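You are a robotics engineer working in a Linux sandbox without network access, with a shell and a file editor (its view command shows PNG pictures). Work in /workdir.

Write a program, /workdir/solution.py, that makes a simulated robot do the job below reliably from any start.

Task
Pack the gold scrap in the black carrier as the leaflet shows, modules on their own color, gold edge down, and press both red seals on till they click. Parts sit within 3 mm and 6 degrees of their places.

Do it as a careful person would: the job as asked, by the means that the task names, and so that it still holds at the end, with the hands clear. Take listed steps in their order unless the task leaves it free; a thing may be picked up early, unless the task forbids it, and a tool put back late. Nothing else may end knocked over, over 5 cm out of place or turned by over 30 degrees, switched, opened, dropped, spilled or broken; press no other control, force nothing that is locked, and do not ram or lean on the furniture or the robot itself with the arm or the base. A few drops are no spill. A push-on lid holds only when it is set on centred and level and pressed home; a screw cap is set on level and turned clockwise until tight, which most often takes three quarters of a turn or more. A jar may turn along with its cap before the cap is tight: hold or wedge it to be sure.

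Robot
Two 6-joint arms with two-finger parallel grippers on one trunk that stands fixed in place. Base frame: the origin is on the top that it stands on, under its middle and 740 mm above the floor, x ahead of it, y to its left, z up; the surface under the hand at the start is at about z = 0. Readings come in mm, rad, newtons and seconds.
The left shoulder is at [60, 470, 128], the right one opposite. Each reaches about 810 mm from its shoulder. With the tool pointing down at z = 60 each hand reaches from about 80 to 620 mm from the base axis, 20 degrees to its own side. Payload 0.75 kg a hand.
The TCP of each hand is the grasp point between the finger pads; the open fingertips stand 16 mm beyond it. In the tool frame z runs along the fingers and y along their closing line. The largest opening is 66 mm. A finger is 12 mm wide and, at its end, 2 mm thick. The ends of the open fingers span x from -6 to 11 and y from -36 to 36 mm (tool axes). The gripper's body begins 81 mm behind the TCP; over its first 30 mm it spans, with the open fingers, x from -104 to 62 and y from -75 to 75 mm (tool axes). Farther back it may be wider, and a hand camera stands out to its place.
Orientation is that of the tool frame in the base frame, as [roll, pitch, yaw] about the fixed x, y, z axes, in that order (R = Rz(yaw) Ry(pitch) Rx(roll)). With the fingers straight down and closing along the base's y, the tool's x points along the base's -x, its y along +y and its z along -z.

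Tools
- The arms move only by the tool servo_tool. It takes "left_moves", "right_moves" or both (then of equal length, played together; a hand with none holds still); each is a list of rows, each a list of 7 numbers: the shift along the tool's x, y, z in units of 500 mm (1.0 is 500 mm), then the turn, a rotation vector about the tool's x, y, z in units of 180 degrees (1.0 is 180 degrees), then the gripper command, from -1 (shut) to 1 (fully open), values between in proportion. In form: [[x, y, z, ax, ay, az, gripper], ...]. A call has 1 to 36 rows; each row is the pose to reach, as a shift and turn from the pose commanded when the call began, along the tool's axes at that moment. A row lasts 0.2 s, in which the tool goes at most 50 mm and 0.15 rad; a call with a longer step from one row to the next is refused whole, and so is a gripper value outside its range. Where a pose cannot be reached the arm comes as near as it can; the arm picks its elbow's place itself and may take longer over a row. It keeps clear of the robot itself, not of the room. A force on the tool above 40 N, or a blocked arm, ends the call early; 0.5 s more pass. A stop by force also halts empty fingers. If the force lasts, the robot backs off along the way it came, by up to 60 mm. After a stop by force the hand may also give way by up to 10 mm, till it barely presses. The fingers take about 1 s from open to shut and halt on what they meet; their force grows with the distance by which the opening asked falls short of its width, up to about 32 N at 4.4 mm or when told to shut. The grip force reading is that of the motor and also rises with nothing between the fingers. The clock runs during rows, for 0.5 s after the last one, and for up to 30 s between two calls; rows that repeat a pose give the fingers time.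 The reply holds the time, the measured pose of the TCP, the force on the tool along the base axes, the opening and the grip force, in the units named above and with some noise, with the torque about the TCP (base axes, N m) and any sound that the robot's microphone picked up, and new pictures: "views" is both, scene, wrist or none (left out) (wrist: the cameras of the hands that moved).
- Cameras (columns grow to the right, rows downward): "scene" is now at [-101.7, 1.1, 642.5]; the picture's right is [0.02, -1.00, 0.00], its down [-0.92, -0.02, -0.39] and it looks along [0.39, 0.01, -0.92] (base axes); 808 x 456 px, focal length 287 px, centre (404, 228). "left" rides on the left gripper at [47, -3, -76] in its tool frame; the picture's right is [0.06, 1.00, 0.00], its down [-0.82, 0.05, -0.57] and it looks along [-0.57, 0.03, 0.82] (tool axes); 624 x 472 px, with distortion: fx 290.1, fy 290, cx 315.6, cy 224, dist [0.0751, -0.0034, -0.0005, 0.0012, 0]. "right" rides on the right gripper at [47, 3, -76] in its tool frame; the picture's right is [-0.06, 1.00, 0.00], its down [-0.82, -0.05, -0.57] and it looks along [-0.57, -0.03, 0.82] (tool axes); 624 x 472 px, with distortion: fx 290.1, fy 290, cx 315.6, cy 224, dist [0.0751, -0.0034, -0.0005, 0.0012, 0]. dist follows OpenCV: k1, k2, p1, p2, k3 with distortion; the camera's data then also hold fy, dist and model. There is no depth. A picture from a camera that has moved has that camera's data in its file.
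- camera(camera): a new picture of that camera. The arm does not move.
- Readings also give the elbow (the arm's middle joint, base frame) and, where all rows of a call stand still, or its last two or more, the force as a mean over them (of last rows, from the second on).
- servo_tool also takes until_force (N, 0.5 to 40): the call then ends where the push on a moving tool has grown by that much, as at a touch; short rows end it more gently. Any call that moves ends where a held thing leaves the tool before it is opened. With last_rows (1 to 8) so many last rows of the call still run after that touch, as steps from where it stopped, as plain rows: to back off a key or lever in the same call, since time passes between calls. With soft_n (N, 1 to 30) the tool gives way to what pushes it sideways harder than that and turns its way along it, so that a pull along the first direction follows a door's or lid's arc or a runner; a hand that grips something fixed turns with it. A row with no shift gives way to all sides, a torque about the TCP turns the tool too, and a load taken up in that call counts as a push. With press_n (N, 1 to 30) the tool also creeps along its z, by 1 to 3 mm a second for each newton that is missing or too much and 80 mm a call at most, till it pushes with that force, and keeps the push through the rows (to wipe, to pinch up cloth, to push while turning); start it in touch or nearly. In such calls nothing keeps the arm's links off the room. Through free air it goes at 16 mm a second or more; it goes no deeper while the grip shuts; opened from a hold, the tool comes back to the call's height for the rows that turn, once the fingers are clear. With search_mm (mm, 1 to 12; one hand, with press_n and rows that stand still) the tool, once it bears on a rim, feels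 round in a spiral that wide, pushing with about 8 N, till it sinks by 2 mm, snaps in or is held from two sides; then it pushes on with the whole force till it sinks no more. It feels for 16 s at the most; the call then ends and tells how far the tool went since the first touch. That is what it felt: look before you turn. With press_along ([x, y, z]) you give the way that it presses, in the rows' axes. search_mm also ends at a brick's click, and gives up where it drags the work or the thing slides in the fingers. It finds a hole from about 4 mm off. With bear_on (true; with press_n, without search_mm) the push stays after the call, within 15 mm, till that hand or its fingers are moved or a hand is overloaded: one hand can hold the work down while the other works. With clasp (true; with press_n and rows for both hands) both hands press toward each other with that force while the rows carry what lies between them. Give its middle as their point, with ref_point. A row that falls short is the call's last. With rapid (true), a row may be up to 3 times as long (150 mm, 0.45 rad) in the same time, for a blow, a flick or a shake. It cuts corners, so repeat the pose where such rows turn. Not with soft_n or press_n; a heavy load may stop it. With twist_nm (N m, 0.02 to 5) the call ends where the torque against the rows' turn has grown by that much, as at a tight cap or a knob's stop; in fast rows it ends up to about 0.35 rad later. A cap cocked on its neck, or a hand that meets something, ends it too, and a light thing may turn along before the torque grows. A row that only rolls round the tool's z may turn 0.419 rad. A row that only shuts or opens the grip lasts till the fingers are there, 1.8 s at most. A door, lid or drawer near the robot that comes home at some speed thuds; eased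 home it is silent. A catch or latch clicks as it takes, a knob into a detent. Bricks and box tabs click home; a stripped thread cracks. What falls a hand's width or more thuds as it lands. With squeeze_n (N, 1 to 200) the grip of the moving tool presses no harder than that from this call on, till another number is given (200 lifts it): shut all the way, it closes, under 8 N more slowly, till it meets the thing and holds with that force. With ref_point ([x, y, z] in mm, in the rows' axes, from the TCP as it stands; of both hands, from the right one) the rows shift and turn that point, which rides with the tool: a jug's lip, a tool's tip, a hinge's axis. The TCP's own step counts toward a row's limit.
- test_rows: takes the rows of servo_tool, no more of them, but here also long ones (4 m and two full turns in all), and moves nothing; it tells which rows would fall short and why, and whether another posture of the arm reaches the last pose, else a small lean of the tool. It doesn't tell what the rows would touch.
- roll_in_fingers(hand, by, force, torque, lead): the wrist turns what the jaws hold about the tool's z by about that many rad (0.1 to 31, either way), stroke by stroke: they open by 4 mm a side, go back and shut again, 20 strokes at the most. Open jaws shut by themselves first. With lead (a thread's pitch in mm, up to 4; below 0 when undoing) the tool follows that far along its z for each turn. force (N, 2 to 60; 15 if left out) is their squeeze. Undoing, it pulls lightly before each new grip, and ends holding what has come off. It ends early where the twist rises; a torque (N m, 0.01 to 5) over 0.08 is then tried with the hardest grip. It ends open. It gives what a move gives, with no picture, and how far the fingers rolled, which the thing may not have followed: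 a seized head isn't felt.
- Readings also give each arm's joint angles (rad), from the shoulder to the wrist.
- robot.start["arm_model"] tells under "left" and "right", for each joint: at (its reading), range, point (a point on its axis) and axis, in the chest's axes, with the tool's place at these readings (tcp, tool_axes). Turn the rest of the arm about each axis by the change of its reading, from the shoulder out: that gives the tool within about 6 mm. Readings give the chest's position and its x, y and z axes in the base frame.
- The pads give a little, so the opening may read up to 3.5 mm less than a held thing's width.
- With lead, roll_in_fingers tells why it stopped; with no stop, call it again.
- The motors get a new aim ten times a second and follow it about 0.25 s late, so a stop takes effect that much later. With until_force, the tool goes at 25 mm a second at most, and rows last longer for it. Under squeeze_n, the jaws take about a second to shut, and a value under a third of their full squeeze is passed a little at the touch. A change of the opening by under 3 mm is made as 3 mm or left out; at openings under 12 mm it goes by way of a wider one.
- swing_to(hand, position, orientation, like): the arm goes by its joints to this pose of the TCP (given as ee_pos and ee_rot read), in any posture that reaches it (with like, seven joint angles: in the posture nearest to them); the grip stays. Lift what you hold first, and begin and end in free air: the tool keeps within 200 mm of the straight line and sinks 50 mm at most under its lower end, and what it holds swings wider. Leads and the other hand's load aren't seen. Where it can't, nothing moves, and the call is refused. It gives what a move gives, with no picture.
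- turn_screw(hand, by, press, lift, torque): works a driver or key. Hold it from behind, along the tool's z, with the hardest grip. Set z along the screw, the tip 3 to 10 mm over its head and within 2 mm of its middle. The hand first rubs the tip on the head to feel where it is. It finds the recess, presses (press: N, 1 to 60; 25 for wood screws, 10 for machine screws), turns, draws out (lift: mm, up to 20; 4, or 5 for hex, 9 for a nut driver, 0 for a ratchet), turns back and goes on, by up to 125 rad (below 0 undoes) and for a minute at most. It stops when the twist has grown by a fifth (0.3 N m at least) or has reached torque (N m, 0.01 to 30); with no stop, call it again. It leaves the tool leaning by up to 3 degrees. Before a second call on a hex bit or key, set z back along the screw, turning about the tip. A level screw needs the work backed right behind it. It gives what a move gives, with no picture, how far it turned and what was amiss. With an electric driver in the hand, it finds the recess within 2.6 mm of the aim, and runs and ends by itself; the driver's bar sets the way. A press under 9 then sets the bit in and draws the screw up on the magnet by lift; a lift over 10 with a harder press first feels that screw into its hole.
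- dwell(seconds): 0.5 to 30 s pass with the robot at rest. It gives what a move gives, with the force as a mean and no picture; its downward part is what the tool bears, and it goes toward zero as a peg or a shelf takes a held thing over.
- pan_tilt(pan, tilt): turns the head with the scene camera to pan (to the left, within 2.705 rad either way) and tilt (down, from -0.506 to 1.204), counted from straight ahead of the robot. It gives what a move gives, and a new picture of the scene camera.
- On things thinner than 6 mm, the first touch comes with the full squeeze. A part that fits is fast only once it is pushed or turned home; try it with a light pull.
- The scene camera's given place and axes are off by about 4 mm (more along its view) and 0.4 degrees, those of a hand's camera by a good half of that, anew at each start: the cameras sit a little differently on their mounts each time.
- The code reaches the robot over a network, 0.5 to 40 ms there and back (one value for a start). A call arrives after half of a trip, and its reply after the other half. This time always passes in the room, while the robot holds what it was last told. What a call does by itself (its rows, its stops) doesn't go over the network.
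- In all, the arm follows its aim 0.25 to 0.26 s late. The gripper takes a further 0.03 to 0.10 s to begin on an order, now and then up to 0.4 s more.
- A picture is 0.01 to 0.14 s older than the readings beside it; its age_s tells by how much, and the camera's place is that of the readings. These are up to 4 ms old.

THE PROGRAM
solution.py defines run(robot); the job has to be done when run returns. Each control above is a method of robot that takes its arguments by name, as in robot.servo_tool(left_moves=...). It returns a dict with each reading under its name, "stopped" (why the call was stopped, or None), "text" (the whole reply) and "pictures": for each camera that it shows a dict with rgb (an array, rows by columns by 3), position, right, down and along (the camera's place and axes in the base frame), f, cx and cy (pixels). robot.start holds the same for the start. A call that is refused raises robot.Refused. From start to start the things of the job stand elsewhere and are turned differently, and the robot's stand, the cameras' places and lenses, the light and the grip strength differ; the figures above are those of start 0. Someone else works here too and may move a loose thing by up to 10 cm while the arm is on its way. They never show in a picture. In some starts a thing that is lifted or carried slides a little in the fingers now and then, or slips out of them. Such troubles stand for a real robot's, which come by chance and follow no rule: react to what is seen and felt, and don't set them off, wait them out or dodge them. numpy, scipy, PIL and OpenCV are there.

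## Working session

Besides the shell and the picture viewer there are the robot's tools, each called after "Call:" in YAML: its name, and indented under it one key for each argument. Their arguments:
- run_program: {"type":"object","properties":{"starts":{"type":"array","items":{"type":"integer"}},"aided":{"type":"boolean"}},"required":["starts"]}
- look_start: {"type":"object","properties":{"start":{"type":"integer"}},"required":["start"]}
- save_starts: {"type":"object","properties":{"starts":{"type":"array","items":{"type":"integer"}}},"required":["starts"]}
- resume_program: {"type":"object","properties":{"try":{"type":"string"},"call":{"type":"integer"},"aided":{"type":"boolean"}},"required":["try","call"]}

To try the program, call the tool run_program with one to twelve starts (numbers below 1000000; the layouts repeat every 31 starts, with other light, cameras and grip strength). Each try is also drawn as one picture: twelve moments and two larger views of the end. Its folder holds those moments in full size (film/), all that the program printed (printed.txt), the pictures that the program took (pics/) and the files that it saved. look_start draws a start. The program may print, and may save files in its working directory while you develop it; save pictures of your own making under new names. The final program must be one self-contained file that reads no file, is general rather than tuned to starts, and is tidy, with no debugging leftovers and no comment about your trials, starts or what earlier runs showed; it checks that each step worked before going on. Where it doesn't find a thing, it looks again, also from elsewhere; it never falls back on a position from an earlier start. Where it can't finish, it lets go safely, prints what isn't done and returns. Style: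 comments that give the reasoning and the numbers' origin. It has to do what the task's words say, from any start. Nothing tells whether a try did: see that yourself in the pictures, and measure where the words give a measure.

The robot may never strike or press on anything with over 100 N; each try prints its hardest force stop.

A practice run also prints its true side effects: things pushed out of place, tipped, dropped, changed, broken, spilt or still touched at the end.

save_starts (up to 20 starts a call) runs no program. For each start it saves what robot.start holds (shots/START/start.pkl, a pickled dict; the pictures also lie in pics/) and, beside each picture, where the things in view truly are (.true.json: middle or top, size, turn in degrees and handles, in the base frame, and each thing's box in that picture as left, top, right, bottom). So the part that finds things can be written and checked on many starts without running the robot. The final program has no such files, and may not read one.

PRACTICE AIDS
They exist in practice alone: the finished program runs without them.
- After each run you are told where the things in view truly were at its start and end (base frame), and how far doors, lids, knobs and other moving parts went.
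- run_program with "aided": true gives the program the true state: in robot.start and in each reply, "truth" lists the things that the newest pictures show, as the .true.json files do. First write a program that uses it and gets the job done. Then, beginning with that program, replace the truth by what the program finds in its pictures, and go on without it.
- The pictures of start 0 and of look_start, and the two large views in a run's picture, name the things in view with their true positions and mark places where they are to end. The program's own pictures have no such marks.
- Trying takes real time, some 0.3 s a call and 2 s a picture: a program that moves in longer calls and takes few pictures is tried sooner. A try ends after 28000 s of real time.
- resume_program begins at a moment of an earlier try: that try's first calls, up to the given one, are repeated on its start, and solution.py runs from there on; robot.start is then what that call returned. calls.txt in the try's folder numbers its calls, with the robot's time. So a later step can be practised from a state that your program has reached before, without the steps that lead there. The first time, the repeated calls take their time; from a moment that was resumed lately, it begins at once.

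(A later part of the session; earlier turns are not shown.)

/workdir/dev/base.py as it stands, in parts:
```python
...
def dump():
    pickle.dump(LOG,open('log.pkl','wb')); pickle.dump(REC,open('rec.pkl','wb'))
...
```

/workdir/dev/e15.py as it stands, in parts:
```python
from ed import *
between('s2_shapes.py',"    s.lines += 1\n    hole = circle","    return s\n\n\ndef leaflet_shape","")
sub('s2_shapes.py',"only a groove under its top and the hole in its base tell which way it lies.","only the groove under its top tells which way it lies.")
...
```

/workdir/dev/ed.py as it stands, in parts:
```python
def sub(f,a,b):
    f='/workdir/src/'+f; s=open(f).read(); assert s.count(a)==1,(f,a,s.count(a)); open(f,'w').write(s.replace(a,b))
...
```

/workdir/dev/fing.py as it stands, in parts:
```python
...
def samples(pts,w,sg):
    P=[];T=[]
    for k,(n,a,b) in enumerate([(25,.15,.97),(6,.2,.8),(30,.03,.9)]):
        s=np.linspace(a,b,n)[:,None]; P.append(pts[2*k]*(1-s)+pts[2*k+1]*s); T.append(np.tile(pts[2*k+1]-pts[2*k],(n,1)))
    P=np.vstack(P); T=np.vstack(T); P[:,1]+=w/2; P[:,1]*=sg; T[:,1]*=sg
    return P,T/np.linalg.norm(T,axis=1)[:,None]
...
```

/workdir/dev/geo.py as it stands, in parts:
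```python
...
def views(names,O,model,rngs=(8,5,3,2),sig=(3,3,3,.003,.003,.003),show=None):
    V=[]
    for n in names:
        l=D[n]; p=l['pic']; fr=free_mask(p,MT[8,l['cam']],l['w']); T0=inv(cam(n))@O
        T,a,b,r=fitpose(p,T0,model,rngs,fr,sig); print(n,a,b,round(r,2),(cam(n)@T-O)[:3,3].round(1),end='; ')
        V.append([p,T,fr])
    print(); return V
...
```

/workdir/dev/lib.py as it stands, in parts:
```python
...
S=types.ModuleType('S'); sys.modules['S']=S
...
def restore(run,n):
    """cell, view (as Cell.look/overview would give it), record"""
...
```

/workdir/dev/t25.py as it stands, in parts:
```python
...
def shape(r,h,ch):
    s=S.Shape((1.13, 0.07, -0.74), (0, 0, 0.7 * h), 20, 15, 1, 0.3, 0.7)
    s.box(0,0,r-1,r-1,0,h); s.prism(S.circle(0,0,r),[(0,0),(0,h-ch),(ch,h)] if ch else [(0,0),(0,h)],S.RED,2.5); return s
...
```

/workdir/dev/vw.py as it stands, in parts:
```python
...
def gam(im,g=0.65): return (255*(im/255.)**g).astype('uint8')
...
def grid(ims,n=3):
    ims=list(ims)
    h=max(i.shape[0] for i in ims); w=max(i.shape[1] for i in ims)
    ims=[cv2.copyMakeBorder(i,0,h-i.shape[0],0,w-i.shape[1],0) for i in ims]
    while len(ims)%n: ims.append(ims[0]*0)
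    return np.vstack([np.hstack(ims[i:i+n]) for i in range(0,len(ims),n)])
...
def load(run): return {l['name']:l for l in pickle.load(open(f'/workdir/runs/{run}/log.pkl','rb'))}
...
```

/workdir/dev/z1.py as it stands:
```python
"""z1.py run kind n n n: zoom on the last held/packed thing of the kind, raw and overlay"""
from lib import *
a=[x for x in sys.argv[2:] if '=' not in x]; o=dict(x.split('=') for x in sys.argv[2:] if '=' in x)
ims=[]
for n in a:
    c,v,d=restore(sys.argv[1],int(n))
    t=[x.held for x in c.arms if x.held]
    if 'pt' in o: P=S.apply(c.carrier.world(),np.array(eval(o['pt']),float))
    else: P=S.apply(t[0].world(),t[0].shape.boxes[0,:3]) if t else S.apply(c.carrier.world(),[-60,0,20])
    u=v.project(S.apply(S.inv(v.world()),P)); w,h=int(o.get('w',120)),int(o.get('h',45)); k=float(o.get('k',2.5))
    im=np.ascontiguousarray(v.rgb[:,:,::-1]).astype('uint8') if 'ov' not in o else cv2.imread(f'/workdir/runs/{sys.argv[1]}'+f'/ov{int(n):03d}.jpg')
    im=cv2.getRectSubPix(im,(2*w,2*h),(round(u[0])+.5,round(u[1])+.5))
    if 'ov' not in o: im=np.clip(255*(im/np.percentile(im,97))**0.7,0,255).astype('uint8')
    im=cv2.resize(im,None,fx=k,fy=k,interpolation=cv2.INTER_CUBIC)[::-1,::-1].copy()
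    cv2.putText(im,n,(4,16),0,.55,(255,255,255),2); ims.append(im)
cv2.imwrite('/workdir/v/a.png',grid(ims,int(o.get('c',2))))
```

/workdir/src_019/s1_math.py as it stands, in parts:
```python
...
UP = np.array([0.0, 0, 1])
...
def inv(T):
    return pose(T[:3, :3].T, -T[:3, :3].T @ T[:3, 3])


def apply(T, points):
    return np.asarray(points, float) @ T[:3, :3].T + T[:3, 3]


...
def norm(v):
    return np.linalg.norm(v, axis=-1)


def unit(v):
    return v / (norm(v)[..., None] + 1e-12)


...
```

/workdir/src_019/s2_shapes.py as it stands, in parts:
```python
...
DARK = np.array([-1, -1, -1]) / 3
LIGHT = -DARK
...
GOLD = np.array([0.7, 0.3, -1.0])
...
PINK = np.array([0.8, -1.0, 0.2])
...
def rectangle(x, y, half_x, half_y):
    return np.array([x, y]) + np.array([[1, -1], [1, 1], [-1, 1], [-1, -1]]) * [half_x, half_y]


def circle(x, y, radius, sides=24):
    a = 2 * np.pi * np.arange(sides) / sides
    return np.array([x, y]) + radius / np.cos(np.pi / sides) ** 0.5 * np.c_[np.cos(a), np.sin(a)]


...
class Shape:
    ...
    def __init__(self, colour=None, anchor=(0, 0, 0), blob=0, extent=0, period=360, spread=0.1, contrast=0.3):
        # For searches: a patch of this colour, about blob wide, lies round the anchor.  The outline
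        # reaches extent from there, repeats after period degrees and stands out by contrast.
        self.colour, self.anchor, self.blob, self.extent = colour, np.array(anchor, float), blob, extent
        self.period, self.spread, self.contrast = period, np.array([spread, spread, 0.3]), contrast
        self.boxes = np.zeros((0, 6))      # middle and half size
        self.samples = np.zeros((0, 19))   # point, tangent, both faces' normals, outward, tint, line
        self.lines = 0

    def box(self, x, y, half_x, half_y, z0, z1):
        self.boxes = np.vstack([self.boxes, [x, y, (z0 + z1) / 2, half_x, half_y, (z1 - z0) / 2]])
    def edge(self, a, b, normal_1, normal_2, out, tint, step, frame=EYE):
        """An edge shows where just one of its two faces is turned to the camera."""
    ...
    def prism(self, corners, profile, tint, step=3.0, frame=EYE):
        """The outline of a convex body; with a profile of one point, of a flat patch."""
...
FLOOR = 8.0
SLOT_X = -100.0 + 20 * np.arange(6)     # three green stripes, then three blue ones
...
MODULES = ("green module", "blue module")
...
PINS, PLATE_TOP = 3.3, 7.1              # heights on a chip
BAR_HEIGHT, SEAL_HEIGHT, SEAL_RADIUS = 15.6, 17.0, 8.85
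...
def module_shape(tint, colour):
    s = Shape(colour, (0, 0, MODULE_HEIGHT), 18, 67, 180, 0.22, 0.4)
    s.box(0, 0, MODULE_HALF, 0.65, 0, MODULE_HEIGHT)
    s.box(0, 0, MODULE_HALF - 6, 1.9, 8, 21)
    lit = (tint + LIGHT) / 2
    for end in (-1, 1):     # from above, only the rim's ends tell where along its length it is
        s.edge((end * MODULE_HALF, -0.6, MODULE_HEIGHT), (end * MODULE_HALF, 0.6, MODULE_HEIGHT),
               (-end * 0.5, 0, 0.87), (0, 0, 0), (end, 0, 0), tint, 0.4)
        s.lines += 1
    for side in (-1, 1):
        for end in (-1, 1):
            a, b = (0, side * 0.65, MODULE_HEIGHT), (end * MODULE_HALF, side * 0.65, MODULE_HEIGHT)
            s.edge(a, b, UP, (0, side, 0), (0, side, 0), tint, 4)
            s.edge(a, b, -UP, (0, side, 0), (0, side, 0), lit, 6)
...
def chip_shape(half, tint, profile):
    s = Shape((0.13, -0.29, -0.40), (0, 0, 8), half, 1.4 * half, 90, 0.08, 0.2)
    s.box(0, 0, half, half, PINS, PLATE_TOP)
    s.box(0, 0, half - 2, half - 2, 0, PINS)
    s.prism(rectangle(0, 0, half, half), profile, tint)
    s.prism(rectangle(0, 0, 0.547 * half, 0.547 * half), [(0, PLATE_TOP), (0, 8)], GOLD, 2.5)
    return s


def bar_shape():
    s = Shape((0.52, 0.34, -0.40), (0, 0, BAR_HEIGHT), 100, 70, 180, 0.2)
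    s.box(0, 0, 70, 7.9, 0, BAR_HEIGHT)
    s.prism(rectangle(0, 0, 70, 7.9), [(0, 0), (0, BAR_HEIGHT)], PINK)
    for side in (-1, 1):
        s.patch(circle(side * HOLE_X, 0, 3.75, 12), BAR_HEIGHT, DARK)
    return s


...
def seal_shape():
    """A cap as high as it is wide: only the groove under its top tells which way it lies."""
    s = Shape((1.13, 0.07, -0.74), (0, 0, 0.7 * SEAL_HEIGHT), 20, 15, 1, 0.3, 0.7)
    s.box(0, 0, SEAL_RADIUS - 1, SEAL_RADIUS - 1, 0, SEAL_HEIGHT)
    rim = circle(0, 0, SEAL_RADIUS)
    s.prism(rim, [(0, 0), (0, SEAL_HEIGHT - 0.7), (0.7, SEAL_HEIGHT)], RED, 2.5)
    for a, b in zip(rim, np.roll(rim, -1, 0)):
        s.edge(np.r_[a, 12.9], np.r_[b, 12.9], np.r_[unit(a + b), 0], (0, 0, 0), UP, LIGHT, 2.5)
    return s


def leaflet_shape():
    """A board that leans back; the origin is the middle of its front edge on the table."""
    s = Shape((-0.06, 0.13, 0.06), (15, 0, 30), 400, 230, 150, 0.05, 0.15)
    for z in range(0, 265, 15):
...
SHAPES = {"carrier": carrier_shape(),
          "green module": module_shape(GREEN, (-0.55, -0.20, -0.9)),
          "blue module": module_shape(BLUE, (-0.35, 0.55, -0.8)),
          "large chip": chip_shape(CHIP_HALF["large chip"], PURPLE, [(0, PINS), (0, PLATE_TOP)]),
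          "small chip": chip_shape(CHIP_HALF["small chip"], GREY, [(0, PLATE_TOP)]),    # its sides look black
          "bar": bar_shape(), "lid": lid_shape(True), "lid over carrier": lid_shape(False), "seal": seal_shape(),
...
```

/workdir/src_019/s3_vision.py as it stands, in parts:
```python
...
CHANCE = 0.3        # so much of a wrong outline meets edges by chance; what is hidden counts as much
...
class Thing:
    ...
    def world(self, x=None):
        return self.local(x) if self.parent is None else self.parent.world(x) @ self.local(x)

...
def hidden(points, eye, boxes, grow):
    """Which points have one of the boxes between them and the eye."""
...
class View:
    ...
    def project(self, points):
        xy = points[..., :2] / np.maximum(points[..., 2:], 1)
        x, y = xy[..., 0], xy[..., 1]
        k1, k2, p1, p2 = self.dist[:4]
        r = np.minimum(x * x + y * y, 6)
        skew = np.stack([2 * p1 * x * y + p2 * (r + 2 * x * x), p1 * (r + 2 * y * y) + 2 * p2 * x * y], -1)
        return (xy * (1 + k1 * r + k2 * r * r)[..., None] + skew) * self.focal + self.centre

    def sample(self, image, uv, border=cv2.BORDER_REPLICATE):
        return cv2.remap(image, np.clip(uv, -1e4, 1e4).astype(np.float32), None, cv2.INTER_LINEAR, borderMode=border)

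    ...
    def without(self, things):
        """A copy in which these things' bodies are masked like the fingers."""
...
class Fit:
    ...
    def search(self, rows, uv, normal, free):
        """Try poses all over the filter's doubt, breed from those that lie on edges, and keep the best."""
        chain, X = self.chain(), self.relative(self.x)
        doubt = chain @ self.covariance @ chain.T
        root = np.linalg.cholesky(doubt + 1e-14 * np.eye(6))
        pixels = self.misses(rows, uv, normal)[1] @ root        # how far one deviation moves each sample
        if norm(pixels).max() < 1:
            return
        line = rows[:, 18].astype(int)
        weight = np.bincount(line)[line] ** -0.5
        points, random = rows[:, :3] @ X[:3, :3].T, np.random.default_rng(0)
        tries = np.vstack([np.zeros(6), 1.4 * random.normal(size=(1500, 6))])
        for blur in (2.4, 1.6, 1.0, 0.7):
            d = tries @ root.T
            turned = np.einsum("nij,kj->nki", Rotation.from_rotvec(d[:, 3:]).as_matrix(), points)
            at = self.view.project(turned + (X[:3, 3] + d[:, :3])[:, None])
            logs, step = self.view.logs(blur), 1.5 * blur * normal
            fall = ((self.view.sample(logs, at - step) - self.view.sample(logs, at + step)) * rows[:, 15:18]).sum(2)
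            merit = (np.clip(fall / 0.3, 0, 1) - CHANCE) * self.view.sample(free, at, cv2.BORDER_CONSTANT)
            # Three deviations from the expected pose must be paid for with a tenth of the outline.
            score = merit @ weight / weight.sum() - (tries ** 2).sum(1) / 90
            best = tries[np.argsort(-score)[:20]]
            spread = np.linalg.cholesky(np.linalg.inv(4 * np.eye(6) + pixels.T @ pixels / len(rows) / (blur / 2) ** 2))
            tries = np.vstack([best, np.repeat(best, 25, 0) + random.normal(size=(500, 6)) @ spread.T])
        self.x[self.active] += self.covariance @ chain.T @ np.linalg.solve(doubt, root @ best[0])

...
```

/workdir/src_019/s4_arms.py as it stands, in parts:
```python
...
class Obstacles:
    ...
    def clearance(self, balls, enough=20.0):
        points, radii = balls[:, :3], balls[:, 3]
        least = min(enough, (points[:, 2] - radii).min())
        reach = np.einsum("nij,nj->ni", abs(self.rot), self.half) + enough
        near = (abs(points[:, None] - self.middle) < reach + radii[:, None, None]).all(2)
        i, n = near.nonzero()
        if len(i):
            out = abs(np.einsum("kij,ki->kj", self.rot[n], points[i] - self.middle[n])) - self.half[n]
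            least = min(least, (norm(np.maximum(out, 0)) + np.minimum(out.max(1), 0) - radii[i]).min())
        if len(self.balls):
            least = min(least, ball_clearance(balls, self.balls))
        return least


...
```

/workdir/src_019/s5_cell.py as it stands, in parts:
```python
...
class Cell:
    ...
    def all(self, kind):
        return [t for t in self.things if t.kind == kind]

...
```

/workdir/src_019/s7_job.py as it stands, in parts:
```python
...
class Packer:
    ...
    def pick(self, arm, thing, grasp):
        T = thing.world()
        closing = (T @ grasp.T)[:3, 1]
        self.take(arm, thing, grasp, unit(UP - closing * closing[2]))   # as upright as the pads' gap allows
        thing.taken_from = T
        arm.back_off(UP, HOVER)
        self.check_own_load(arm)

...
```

```bash
cd /workdir; for s in 14 16 17 22 26 27; do echo "== $s"; grep -B7 "does not go down" runs/020_start$s/log.txt | grep -E "look|module|chip|misfit" | grep -v TROUBLE | tail -4 | sed -E 's/ +/ /g' | cut -c1-230; done
```

```text
== 14
 315.1 #171 look 51 left
 315.1 #172 look 52 right
 315.1 #172 ok green module0 64/102e0.1s2.6 67/96e0.2s1.4 47/86e0.1s1.4 36/79e-0.0s2.6 [270.4 107. 27.8] yaw -178.1 tilt 4.1 nudge [-1.53 -0.19 0.73 0.04 0.33 0.02] ERR [-1.6 -0.2 -0.3] true yaw 92.0 tilt 4
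 315.1 #172 misfit [-0.7 0.5 19.7] z [14.9 14.9 24.5 24.5] F [-0.6, 1.8, 1.3] w 3.0 aim-q [-1.9 -0.1 -6.9]
== 16
 462.9 #335 look 173 left
 462.9 #336 look 174 right
 462.9 #336 ok blue module1 56/91e0.5s2.6 54/85e0.9s1.5 42/80e0.6s1.5 37/74e0.4s2.7 [257.5 -50.4 28.4] yaw -21.6 tilt 2.8 nudge [ 1.29 -0.34 2.55 0.01 5.45 -0.05] ERR [ 1. 1.1 -0.6] true yaw -112.0 tilt 2
 462.9 #336 misfit [ 2.6 5.4 20.4] z [17.3 17.3 23.5 23.5] F [-2.9, -1.3, 11.0] w 2.7 aim-q [ 0.4 -6.4 -9.1]
== 17
 380.2 #239 look 94 left
 380.2 #240 look 95 right
 380.2 #240 ok blue module0 47/81e0.7s2.7 57/89e1.3s1.4 51/83e1.6s1.4 53/85e2.0s2.6 [318.1 -57.8 30. ] yaw 177.0 tilt 3.5 nudge [ 1.94 -0.01 2.34 0.24 4.57 0. ] ERR [ 2.9 0. -0.1] true yaw 87.0 tilt 3
 380.2 #240 misfit [ 2.2 -0.1 21.9] z [26. 26. 17.9 17.9] F [-5.8, -5.4, 12.0] w 2.7 aim-q [ 0.6 -0.1 -9.6]
== 22
 472.6 #273 look 86 left
 472.6 #274 look 87 right
 472.6 #274 ok blue module1 35/76e1.0s2.8 41/84e0.9s1.6 55/90e1.2s1.5 48/94e0.4s2.6 [224.7 52.1 26.5] yaw 158.5 tilt 0.7 nudge [ 1.36 -0.02 0.81 0.09 3.98 -0.1 ] ERR [-1.2 1.9 -0.5] true yaw 68.0 tilt 0
 472.6 #274 misfit [ 2.7 0.6 18.4] z [18.9 18.9 18. 18. ] F [-1.9, 1.9, 10.3] w 2.9 aim-q [ 0.8 -1.7 -7.6]
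== 26
 406.4 #222 misfit [-0.7 0.6 18.3] z [23. 23. 13.7 13.7] F [-0.5, 0.6, 1.0] w 2.7 aim-q [-1.5 -0.3 -6. ]
 728.7 #449 look 151 right
 728.7 #449 ok small chip1 46/65e3.1s0.6 45/66e2.7s0.4 [239. -69.9 18.5] yaw -92.1 tilt 0.3 nudge [-1.13 -0.02 -0.91 -0.13 -3.95 -0.06] ERR [ 1. 1.1 -0.5] true yaw 178.0 tilt 0
 728.7 #449 misfit [2.6 0.6 5.1] z [4.9 5. 5.2 5.1] F [-1.2, -1.9, 9.2] w 33.8 aim-q [-2.5 -0.2 -5.9]
== 27
 418.3 #231 look 70 left
 418.3 #232 look 71 right
 418.3 #232 ok blue module2 64/95e1.1s2.6 77/96e1.3s1.3 66/98e1.4s1.4 54/97e-0.7s2.5 [287.2 106.1 30.4] yaw -175.1 tilt 4.1 nudge [-0.61 -0.27 -0.47 -0.01 -0.06 0.06] ERR [-1.8 -0.2 -0.6] true yaw 95.0 tilt 4
 418.3 #232 misfit [-1.7 2.1 22.4] z [17.7 17.7 27.1 27.1] F [0.0, 0.3, 1.5] w 2.6 aim-q [-0.5 -1.4 -9.8]
```

```bash
cd /workdir; for f in runs/01[3-8]_*/log.txt runs/020_*/log.txt; do awk -v f=$f '/grip . 0 ->/{t=$1} /PACK/{p=$4" "$5} /left the tool/&&/!!/{print f, p, "gripped", t, "slip", $1, "after", $1-t}' $f; done; sed -n 1,200p dev/ed.py; cat dev/vw.py
```

```text
runs/016_start25/log.txt green module2 gripped 64.5 slip 66.1 after 1.6
runs/017_start1/log.txt green module2 gripped 83.8 slip 85.5 after 1.7
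runs/017_start25/log.txt blue module0 gripped 371.4 slip 373.0 after 1.6
runs/017_start7/log.txt seal1 [-152. gripped 961.7 slip 976.7 after 15
runs/017_start8/log.txt seal0 [-152. gripped 1026.2 slip 1035.0 after 8.8
runs/018_start13/log.txt blue module0 gripped 349.0 slip 380.2 after 31.2
runs/018_start8/log.txt seal1 [152. gripped 828.1 slip 868.3 after 40.2
runs/020_start26/log.txt green module2 gripped 68.0 slip 82.3 after 14.3
runs/020_start27/log.txt large chip1 gripped 677.0 slip 683.2 after 6.2
runs/020_start27/log.txt seal0 [-152. gripped 962.7 slip 976.9 after 14.2
def sub(f,a,b):
    f='/workdir/src/'+f; s=open(f).read(); assert s.count(a)==1,(f,a,s.count(a)); open(f,'w').write(s.replace(a,b))
def between(f,a,b,new):
    f='/workdir/src/'+f; s=open(f).read(); i=s.index(a); j=s.index(b,i) if b else len(s); open(f,'w').write(s[:i]+new+s[j:])
import cv2,numpy as np,pickle
def gam(im,g=0.65): return (255*(im/255.)**g).astype('uint8')
def bgr(pic,g=0.65): return gam(np.ascontiguousarray(pic['rgb'][:,:,::-1]),g)
def grid(ims,n=3):
    ims=list(ims)
    h=max(i.shape[0] for i in ims); w=max(i.shape[1] for i in ims)
    ims=[cv2.copyMakeBorder(i,0,h-i.shape[0],0,w-i.shape[1],0) for i in ims]
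    while len(ims)%n: ims.append(ims[0]*0)
    return np.vstack([np.hstack(ims[i:i+n]) for i in range(0,len(ims),n)])
def ticks(im,u0,v0,k,step=20):
    im=im.copy()
    for u in range(int(np.ceil(u0/step))*step,int(u0+im.shape[1]/k),step):
        x=int((u-u0+.5)*k); cv2.line(im,(x,0),(x,6),(0,255,255)); cv2.putText(im,str(u),(x-10,17),0,0.35,(0,255,255))
    for v in range(int(np.ceil(v0/step))*step,int(v0+im.shape[0]/k),step):
        y=int((v-v0+.5)*k); cv2.line(im,(0,y),(6,y),(0,255,255)); cv2.putText(im,str(v),(8,y+4),0,0.35,(0,255,255))
    return im
def zoom(im,u0,v0,u1,v1,k,step=20): return ticks(cv2.resize(im[v0:v1,u0:u1],None,fx=k,fy=k,interpolation=cv2.INTER_CUBIC),u0,v0,k,step)
def load(run): return {l['name']:l for l in pickle.load(open(f'/workdir/runs/{run}/log.pkl','rb'))}
def plot(series,w=600,h=260,title='',xlim=None,ylim=None,lines=True):
    im=np.full((h,w,3),255,np.uint8); A=np.vstack([np.c_[s[0],s[1]] for s in series])
    xl=xlim or (A[:,0].min(),A[:,0].max()+1e-9); yl=ylim or (A[:,1].min(),A[:,1].max()+1e-9)
    f=lambda x,y:(int(35+(x-xl[0])/(xl[1]-xl[0])*(w-45)),int(h-18-(y-yl[0])/(yl[1]-yl[0])*(h-36)))
    def tk(l):
        s=10**np.floor(np.log10((l[1]-l[0])/4)); s*=1 if (l[1]-l[0])/s<9 else 2 if (l[1]-l[0])/s<18 else 5
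        return np.arange(np.ceil(l[0]/s)*s,l[1]+1e-9,s)
    for x in tk(xl): cv2.line(im,f(x,yl[0]),f(x,yl[1]),(225,)*3); cv2.putText(im,f'{x:.4g}',(f(x,0)[0]-8,h-4),0,.35,(0,0,0))
    for y in tk(yl): cv2.line(im,f(xl[0],y),f(xl[1],y),(225,)*3 if abs(y)>1e-9 else (120,)*3); cv2.putText(im,f'{y:.3g}',(2,f(0,y)[1]+4),0,.35,(0,0,0))
    for s,c in zip(series,[(255,0,0),(0,0,255),(0,150,0),(0,150,200),(200,0,200),(0,0,0)]*5):
        P=[f(x,y) for x,y in zip(s[0],s[1])]
        for p in P: cv2.circle(im,p,2,c,-1)
        if lines:
            for a,b in zip(P,P[1:]): cv2.line(im,a,b,c)
    cv2.putText(im,title,(40,12),0,.45,(0,100,0)); return im
```

```bash
cd /workdir/dev; python3 z1.py 020_start27 180 181 182 183 pt="[-200,30,9]" w=60 h=45 k=3 c=4 ov=1; cp ../v/a.png ../v/b.png;  python3 z1.py 020_start27 180 181 182 183 pt="[-200,30,9]" w=60 h=45 k=3 c=4; python3 -c "
import cv2,numpy as np
cv2.imwrite('/workdir/v/a.png',np.vstack([cv2.imread('/workdir/v/a.png'),cv2.imread('/workdir/v/b.png')]))"
```

```text
(no output)
```

View /workdir/v/a.png

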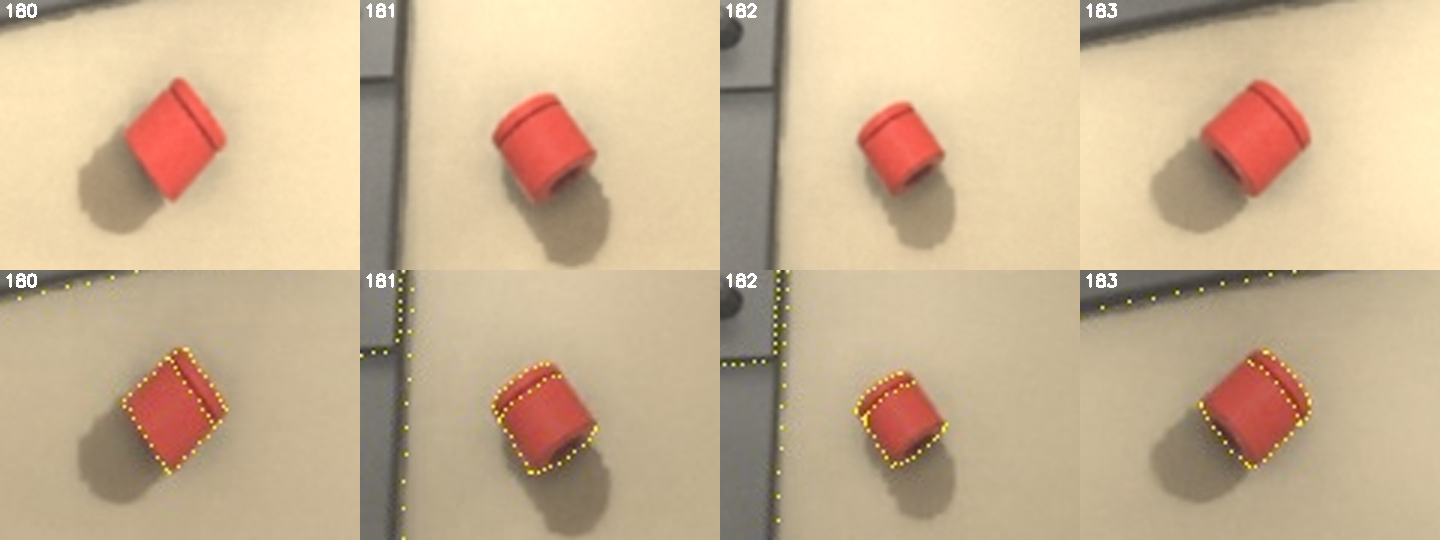

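```bash
cd /workdir/dev; cat > idx.py <<'E'
"""idx.py RUNPREFIX..: cases (run, thing name, looks, near) for every search of a lost thing"""
import re,glob,sys,pickle,numpy as np
from lib import *
NM={'green module':'memory module','blue module':'memory module','large chip':'large ceramic chip','small chip':'small ceramic chip','bar':'keeper bar','lid':'carrier lid','seal':'press seal','carrier':'shipping carrier'}
H={'carrier':26,'green module':15,'blue module':15,'large chip':4,'small chip':4,'bar':7.8,'lid':37,'seal':8.3}
def cases(prefixes):
    out=[]
    for f in sorted(sum((glob.glob(f'/workdir/runs/{p}*/log.txt') for p in prefixes),[])):
        run=f.split('/')[-2]; cur=None; how=''
        for l in open(f):
            m=re.search(r'DROP \D+\d (\w+)',l)
            if m: how=m.group(1)
            m=re.search(r'#\d+ find (\D+)(\d) \[(.*?)\]',l)
            if m and (not cur or cur['kind']!=m.group(1) or cur['i']!=int(m.group(2))):
                cur=dict(run=run,kind=m.group(1),i=int(m.group(2)),near=np.array(m.group(3).split(),float),looks=[],t=float(l.split()[0]),how=how); out.append(cur); how=''
            elif re.search(r'#\d+ (take|insert|press_home|set_down) ',l): cur=None
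            elif cur:
                m=re.search(r'PACK (\D+)(\d)',l)
                if m and (m.group(1),int(m.group(2)))!=(cur['kind'],cur['i']): cur=None; continue
                m=re.search(r'look (\d+) (left|right)',l)
                if m: cur['looks'].append(int(m.group(1)))
    for c in out:
        strays={}
        for n in c['looks'][:6]:
            cell,v,d=restore(c['run'],n); me=cell.all(c['kind'])[c['i']]; tr=d['truth'] or []
            tr=tr if isinstance(tr,list) else tr['things']
            for o in tr:
                if o['name']==NM[c['kind']] and all(S.norm(S.apply(t.world(),[0,0,H[t.kind]])-o['centre'])>8 for t in cell.things if t is not me and not t.lost and NM.get(t.kind)==o['name']):
                    strays[tuple(o['centre'])]=o
        c['strays']=list(strays.values())
    return out
if __name__=='__main__':
    cs=cases(sys.argv[2:]); pickle.dump(cs,open(sys.argv[1],'wb'))
    for k,c in enumerate(cs): print(k,c['run'][4:],c['kind'][:7],c['how'],c['looks'][0] if c['looks'] else None,len(c['looks']),[(tuple(int(x) for x in o['centre']),o['tilt']) for o in c['strays']])
E
python3 idx.py c19.pkl 019 020 2>&1 | sed 's/start/s/' | cut -c1-130
```

```text
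0 s10 green m lift 14 2 [((285, -231, 23), 1)]
1 s10 green m hover 33 2 [((317, 102, 30), 53)]
2 s10 green m hover 51 8 [((310, 69, 35), 10)]
3 s10 blue mo carry 74 2 [((299, -87, 19), 103)]
4 s10 blue mo carry 97 2 [((343, -57, 21), 90)]
5 s10 blue mo carry 122 2 [((309, -262, 19), 89)]
6 s10 large c carry 152 14 [((402, -204, 8), 0)]
7 s10 small c lift 176 2 [((428, -381, 20), 0)]
8 s10 bar  188 2 [((417, 187, 8), 0)]
9 s11 green m carry 28 2 [((348, -202, 13), 75)]
10 s11 green m  31 2 [((348, -202, 13), 75)]
11 s11 green m lift 50 3 [((284, -409, 23), 0)]
12 s11 blue mo carry 67 2 [((308, -141, 29), 0)]
13 s11 blue mo hover 85 2 [((300, -39, 31), 43)]
14 s11 large c lift 128 2 [((430, -416, 20), 0)]
15 s11 bar hover 157 2 [((282, -17, 46), 0)]
16 s12 green m carry 14 10 [((260, -227, 7), 77)]
17 s12 green m  25 6 [((260, -227, 7), 77)]
18 s12 green m  67 16 [((260, -227, 7), 77)]
19 s12 green m carry 84 14 [((260, -227, 7), 77), ((298, -350, 22), 90)]
20 s12 blue mo carry 124 4 [((260, -227, 7), 77), ((298, -352, 22), 90), ((315, -187, 8), 89)]
21 s12 blue mo carry 147 2 [((298, -352, 22), 90), ((268, -273, 16), 86), ((316, -184, 8), 90)]
22 s12 large c carry 174 2 [((212, 25, 20), 7)]
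23 s12 small c carry 178 147 [((400, 28, 4), 180)]
24 s12 bar lift 346 2 [((448, 141, 8), 0)]
25 s2 green m hover 17 3 [((309, 40, 33), 22)]
26 s2 green m carry 21 2 [((309, 40, 33), 22), ((335, -209, 15), 89)]
27 s2 green m hover 39 2 [((320, 3, 31), 51), ((335, -209, 15), 89)]
28 s2 blue mo hover 57 2 [((335, -209, 15), 89), ((273, -25, 33), 9)]
29 s2 blue mo hover 87 2 [((335, -209, 15), 89), ((253, -60, 24), 90)]
30 s2 blue mo carry 106 26 [((335, -209, 15), 89), ((385, -393, 2), 90)]
31 s2 large c carry 134 2 [((358, -186, 23), 26)]
32 s3 green m carry 27 2 [((344, -176, 17), 81)]
33 s3 green m hover 48 2 [((321, 11, 36), 12)]
34 s3 blue mo carry 65 2 [((322, 24, 23), 90), ((316, -2, 25), 79)]
35 s3 blue mo hover 86 2 [((322, 24, 23), 90), ((250, -3, 37), 12)]
36 s3 blue mo  102 32 [((322, 24, 23), 90)]
37 s3 blue mo lift 137 8 [((323, 24, 23), 90)]
38 s3 large c carry 169 140 [((381, -230, 6), 175)]
39 s3 seal  621 2 [((467, -59, 9), 0)]
40 s3 seal  624 2 [((475, -45, 9), 0)]
41 s3 seal  627 2 []
42 s3 seal  630 2 [((480, -26, 9), 90)]
43 s5 green m lift 15 2 [((285, -131, 23), 0)]
44 s5 green m hover 39 3 [((212, 190, 35), 11)]
45 s5 green m carry 56 2 [((206, -290, 2), 90)]
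46 s5 blue mo lift 75 2 [((284, -99, 30), 6)]
47 s5 blue mo carry 92 4 [((205, -324, 2), 90)]
48 s5 blue mo carry 113 2 [((287, -41, 9), 84)]
49 s5 large c lift 132 2 [((429, -72, 20), 0)]
50 s5 small c carry 152 2 [((164, 0, 21), 9)]
51 s5 bar lift 174 2 [((416, 198, 8), 0)]
52 s5 seal carry 208 140 [((206, 221, 71), 0)]
53 s6 green m lift 15 3 [((235, -81, 23), 0)]
54 s6 green m hover 48 2 [((123, 227, 30), 55)]
55 s6 green m  51 2 [((114, 227, 36), 11)]
56 s6 blue mo hover 88 153 [((156, 215, 35), 11)]
57 s6 blue mo  248 29 [((156, 213, 36), 11)]
58 s6 blue mo carry 279 2 [((182, 19, 15), 0), ((156, 213, 36), 11)]
59 s6 carrier  None 0 []
60 s6 seal hover 412 2 [((37, 188, 17), 180)]
61 s9 green m carry 14 2 [((289, -323, 22), 90)]
62 s22 bar  170 2 [((483, 96, 8), 0)]
63 s26 green m  14 2 [((214, -80, 21), 90)]
64 s26 seal  190 2 [((433, -135, 9), 0)]
65 s27 large c  120 2 [((388, -48, 14), 22)]
66 s27 seal  180 20 [((309, 267, 9), 90)]
```

```bash
cd /workdir/dev; cat > zc.py <<'E'
"""zc.py cases.pkl k[:j] k ... : crop round the stray of each case in its j-th look"""
from lib import *
a=[x for x in sys.argv[2:] if '=' not in x]; o=dict(x.split('=') for x in sys.argv[2:] if '=' in x)
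cs=pickle.load(open(sys.argv[1],'rb')); ims=[]
for k in a:
    k,j=(k.split(':')+['0'])[:2]; c=cs[int(k)]; cell,v,d=restore(c['run'],c['looks'][int(j)])
    P=min((s['centre'] for s in c['strays']),key=lambda p:S.norm((p-c['near'])[:2]))
    u=v.project(S.apply(S.inv(v.world()),P)); w,h=int(o.get('w',110)),int(o.get('h',85)); s=float(o.get('k',1.6))
    im=cv2.getRectSubPix(np.ascontiguousarray(v.rgb[:,:,::-1]).astype('uint8'),(2*w,2*h),(round(u[0])+.5,round(u[1])+.5))
    im=cv2.resize(gam(im,0.7),None,fx=s,fy=s,interpolation=cv2.INTER_CUBIC); cv2.putText(im,k,(4,16),0,.55,(255,255,255),2); ims.append(im)
cv2.imwrite('/workdir/v/a.png',grid(ims,int(o.get('c',4))))
E
python3 zc.py c19.pkl 1 2 25 56 13 3 16 30 23:4 38:0 52:0 60
```

```text
(no output)
```

View /workdir/v/a.png

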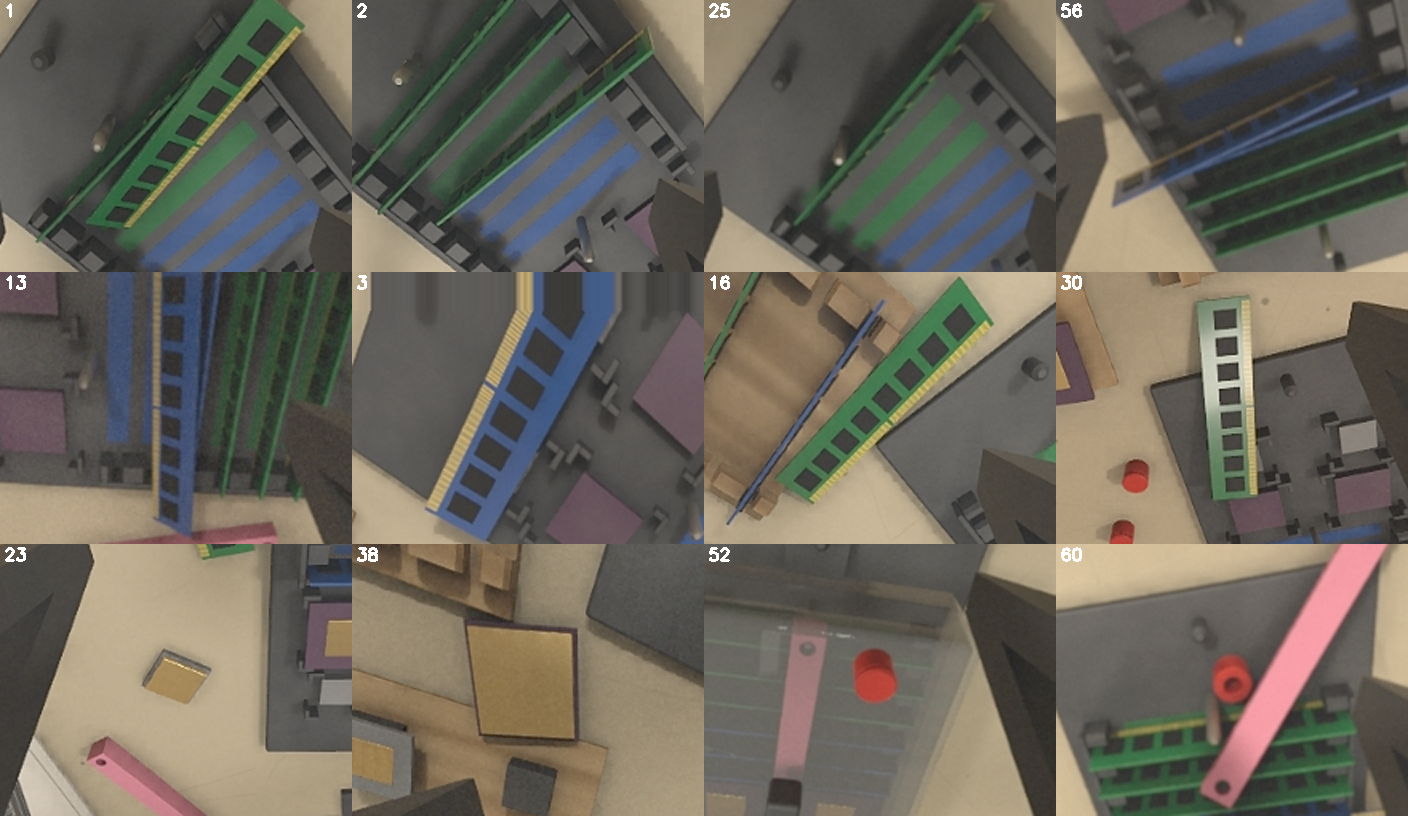

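```bash
cd /workdir/dev; cat > e17.py <<'E'
from ed import *
f='s2_shapes.py'
sub(f,'''        self.lines = 0

''','''        self.lines, self.core = 0, self.anchor[None]    # points in the coloured part of the body

''')
sub(f,'''    lit = (tint + LIGHT) / 2
''','''    s.core = np.array([(x, 0, z) for x in np.linspace(-61, 61, 7) for z in (15, 26)])
    lit = (tint + LIGHT) / 2
''')
sub(f,'''[(0, PLATE_TOP), (0, 8)], GOLD, 2.5)
''','''[(0, PLATE_TOP), (0, 8)], GOLD, 2.5)
    s.core = np.c_[np.vstack([[0, 0], rectangle(0, 0, 0.4 * half, 0.4 * half)]), np.full(5, 6)]
    pins = rectangle(0, 0, half - 2, half - 2)      # a plain gold block, which shows only from below
    for a, b in zip(pins, np.roll(pins, -1, 0)):
        s.edge(np.r_[a, 0], np.r_[b, 0], np.r_[-0.2 * unit(a + b), -1], (0, 0, 0), np.r_[a + b, 0], GOLD, 3)
        s.lines += 1
''')
sub(f,'''    s.prism(rectangle(0, 0, 70, 7.9), [(0, 0), (0, BAR_HEIGHT)], PINK)
''','''    s.prism(rectangle(0, 0, 70, 7.9), [(0, 0), (0, BAR_HEIGHT)], PINK)
    s.core = np.linspace((-66, 0, 8), (66, 0, 8), 9)
''')
sub(f,'''UP, LIGHT, 2.5)
    return s''','''UP, LIGHT, 2.5)
    s.lines += 1
    bore = circle(0, 0, 4.2, 12)
    for a, b in zip(bore, np.roll(bore, -1, 0)):
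        s.edge(np.r_[a, 0], np.r_[b, 0], -UP, (0, 0, 0), np.r_[a + b, 0], DARK, 2)
    s.core = np.array([(0, 0, 4), (0, 0, 13)])
    return s''')
E
python3 e17.py; cat > ../src/s3b_hunt.py <<'E'


class Hunt:
    """The search, in several pictures at once, for a thing that may have fallen and may lie anyhow."""
    CELL = 4.0

    def __init__(self, thing, others, middle):
        self.thing, self.shape, self.others, self.views = thing, thing.shape, others, []
        self.twins = [t for t in others if t.shape.colour == thing.shape.colour]
        self.corner, self.size = np.r_[middle[:2] - 140, 0], np.array([71, 71, 24])
        self.cells = self.corner + self.CELL * np.indices(self.size).reshape(3, -1).T
        self.colour = np.zeros(len(self.cells))     # how many pictures show the thing's colour in each cell
        self.random = np.random.default_rng(0)

    def cell(self, points):
        index = np.clip(np.round((points - self.corner) / self.CELL).astype(int), 0, self.size - 1)
        return index @ (self.size[1] * self.size[2], self.size[2], 1)

    def add(self, view):
        eye, seen = view.world()[:3, 3], np.ones(len(self.cells), bool)
        for other in self.others:
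            back = inv(other.world())
            seen &= ~hidden(apply(back, self.cells), apply(back, eye), other.shape.boxes, -0.5)
        uv = view.project(apply(inv(view.world()), self.cells)).reshape(self.size[0], -1, 2)
        stripes = [(t.world(), np.array([SLOT_X[1 + 3 * MODULES.index(self.thing.kind)], 0, FLOOR, 27, 51, 0]))
                   for t in self.others if t.kind == "carrier" and self.thing.kind in MODULES]
        unclaimed = view.without([(t.world(), t.shape.boxes[0]) for t in self.twins] + stripes).free
        likeness = cv2.GaussianBlur(view.likeness(self.shape, view.logs(0.7)), (0, 0), 2)
        self.colour += seen * view.sample((np.minimum(2 * likeness, 1) - 0.4) * unclaimed, uv, cv2.BORDER_CONSTANT).ravel()
        self.views.append((view, seen))

    def spread(self, poses, points):
        return np.einsum("nij,kj->nki", poses[:, :3, :3], points) + poses[:, None, :3, 3]

    def colour_merit(self, poses):
        return self.colour[self.cell(self.spread(poses, self.shape.core))].mean(1) / len(self.views)

    def edge_merit(self, poses, blur):
        """How much of the outline, in each of these poses, lies on edges in the pictures."""
        rows = self.shape.samples[::len(self.shape.samples) // 250 + 1]
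        line = rows[:, 18].astype(int)
        weight, total = np.bincount(line)[line] ** -0.5, np.zeros(len(poses))
        for view, seen in self.views:
            eyes = np.einsum("nji,nj->ni", poses[:, :3, :3], view.world()[:3, 3] - poses[:, :3, 3])
            facing = [eyes @ rows[:, i:i + 3].T > (rows[:, :3] * rows[:, i:i + 3]).sum(1) for i in (6, 9)]
            n, k = (facing[0] != facing[1]).nonzero()
            points, along, out = (np.einsum("nij,nj->ni", poses[n, :3, :3], rows[k, i:i + 3]) for i in (0, 3, 12))
            points += poses[n, :3, 3]
            back = inv(view.world())
            uv = view.project(apply(back, points))
            along, out = (view.project(apply(back, points + 0.05 * d)) - uv for d in (along, out))
            normal = unit(np.c_[along[:, 1], -along[:, 0]])
            step, logs = 1.5 * blur * normal * np.sign((out * normal).sum(1))[:, None], view.logs(blur)
            fall = ((view.pick(logs, uv - step) - view.pick(logs, uv + step)) * rows[k, 15:18]).sum(1)
            merit = (np.clip(fall / 0.3, 0, 1) - CHANCE) * seen[self.cell(points)] * view.pick(view.free, uv)
            total += np.bincount(n, merit * weight[k], len(poses))
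        return total / len(self.views)
E
grep -n "without(" ../src/*.py | head; python3 - <<'E'
from lib import *
for k,s in S.SHAPES.items(): print(k,len(s.samples),s.lines)
E
```

```text
../src/s3_vision.py:123:    def without(self, things):
../src/s3b_hunt.py:27:        unclaimed = view.without([(t.world(), t.shape.boxes[0]) for t in self.twins] + stripes).free
../src/s5_cell.py:238:        for handicap, T, doubt in self.candidates(view.without(twins), thing, middle, radius, others):
carrier 1840 44
green module 240 14
blue module 240 14
large chip 276 12
small chip 152 12
bar 252 8
lid 706 16
lid over carrier 522 8
seal 276 5
rack 684 28
leaflet 106 2
fingers 120 6
```

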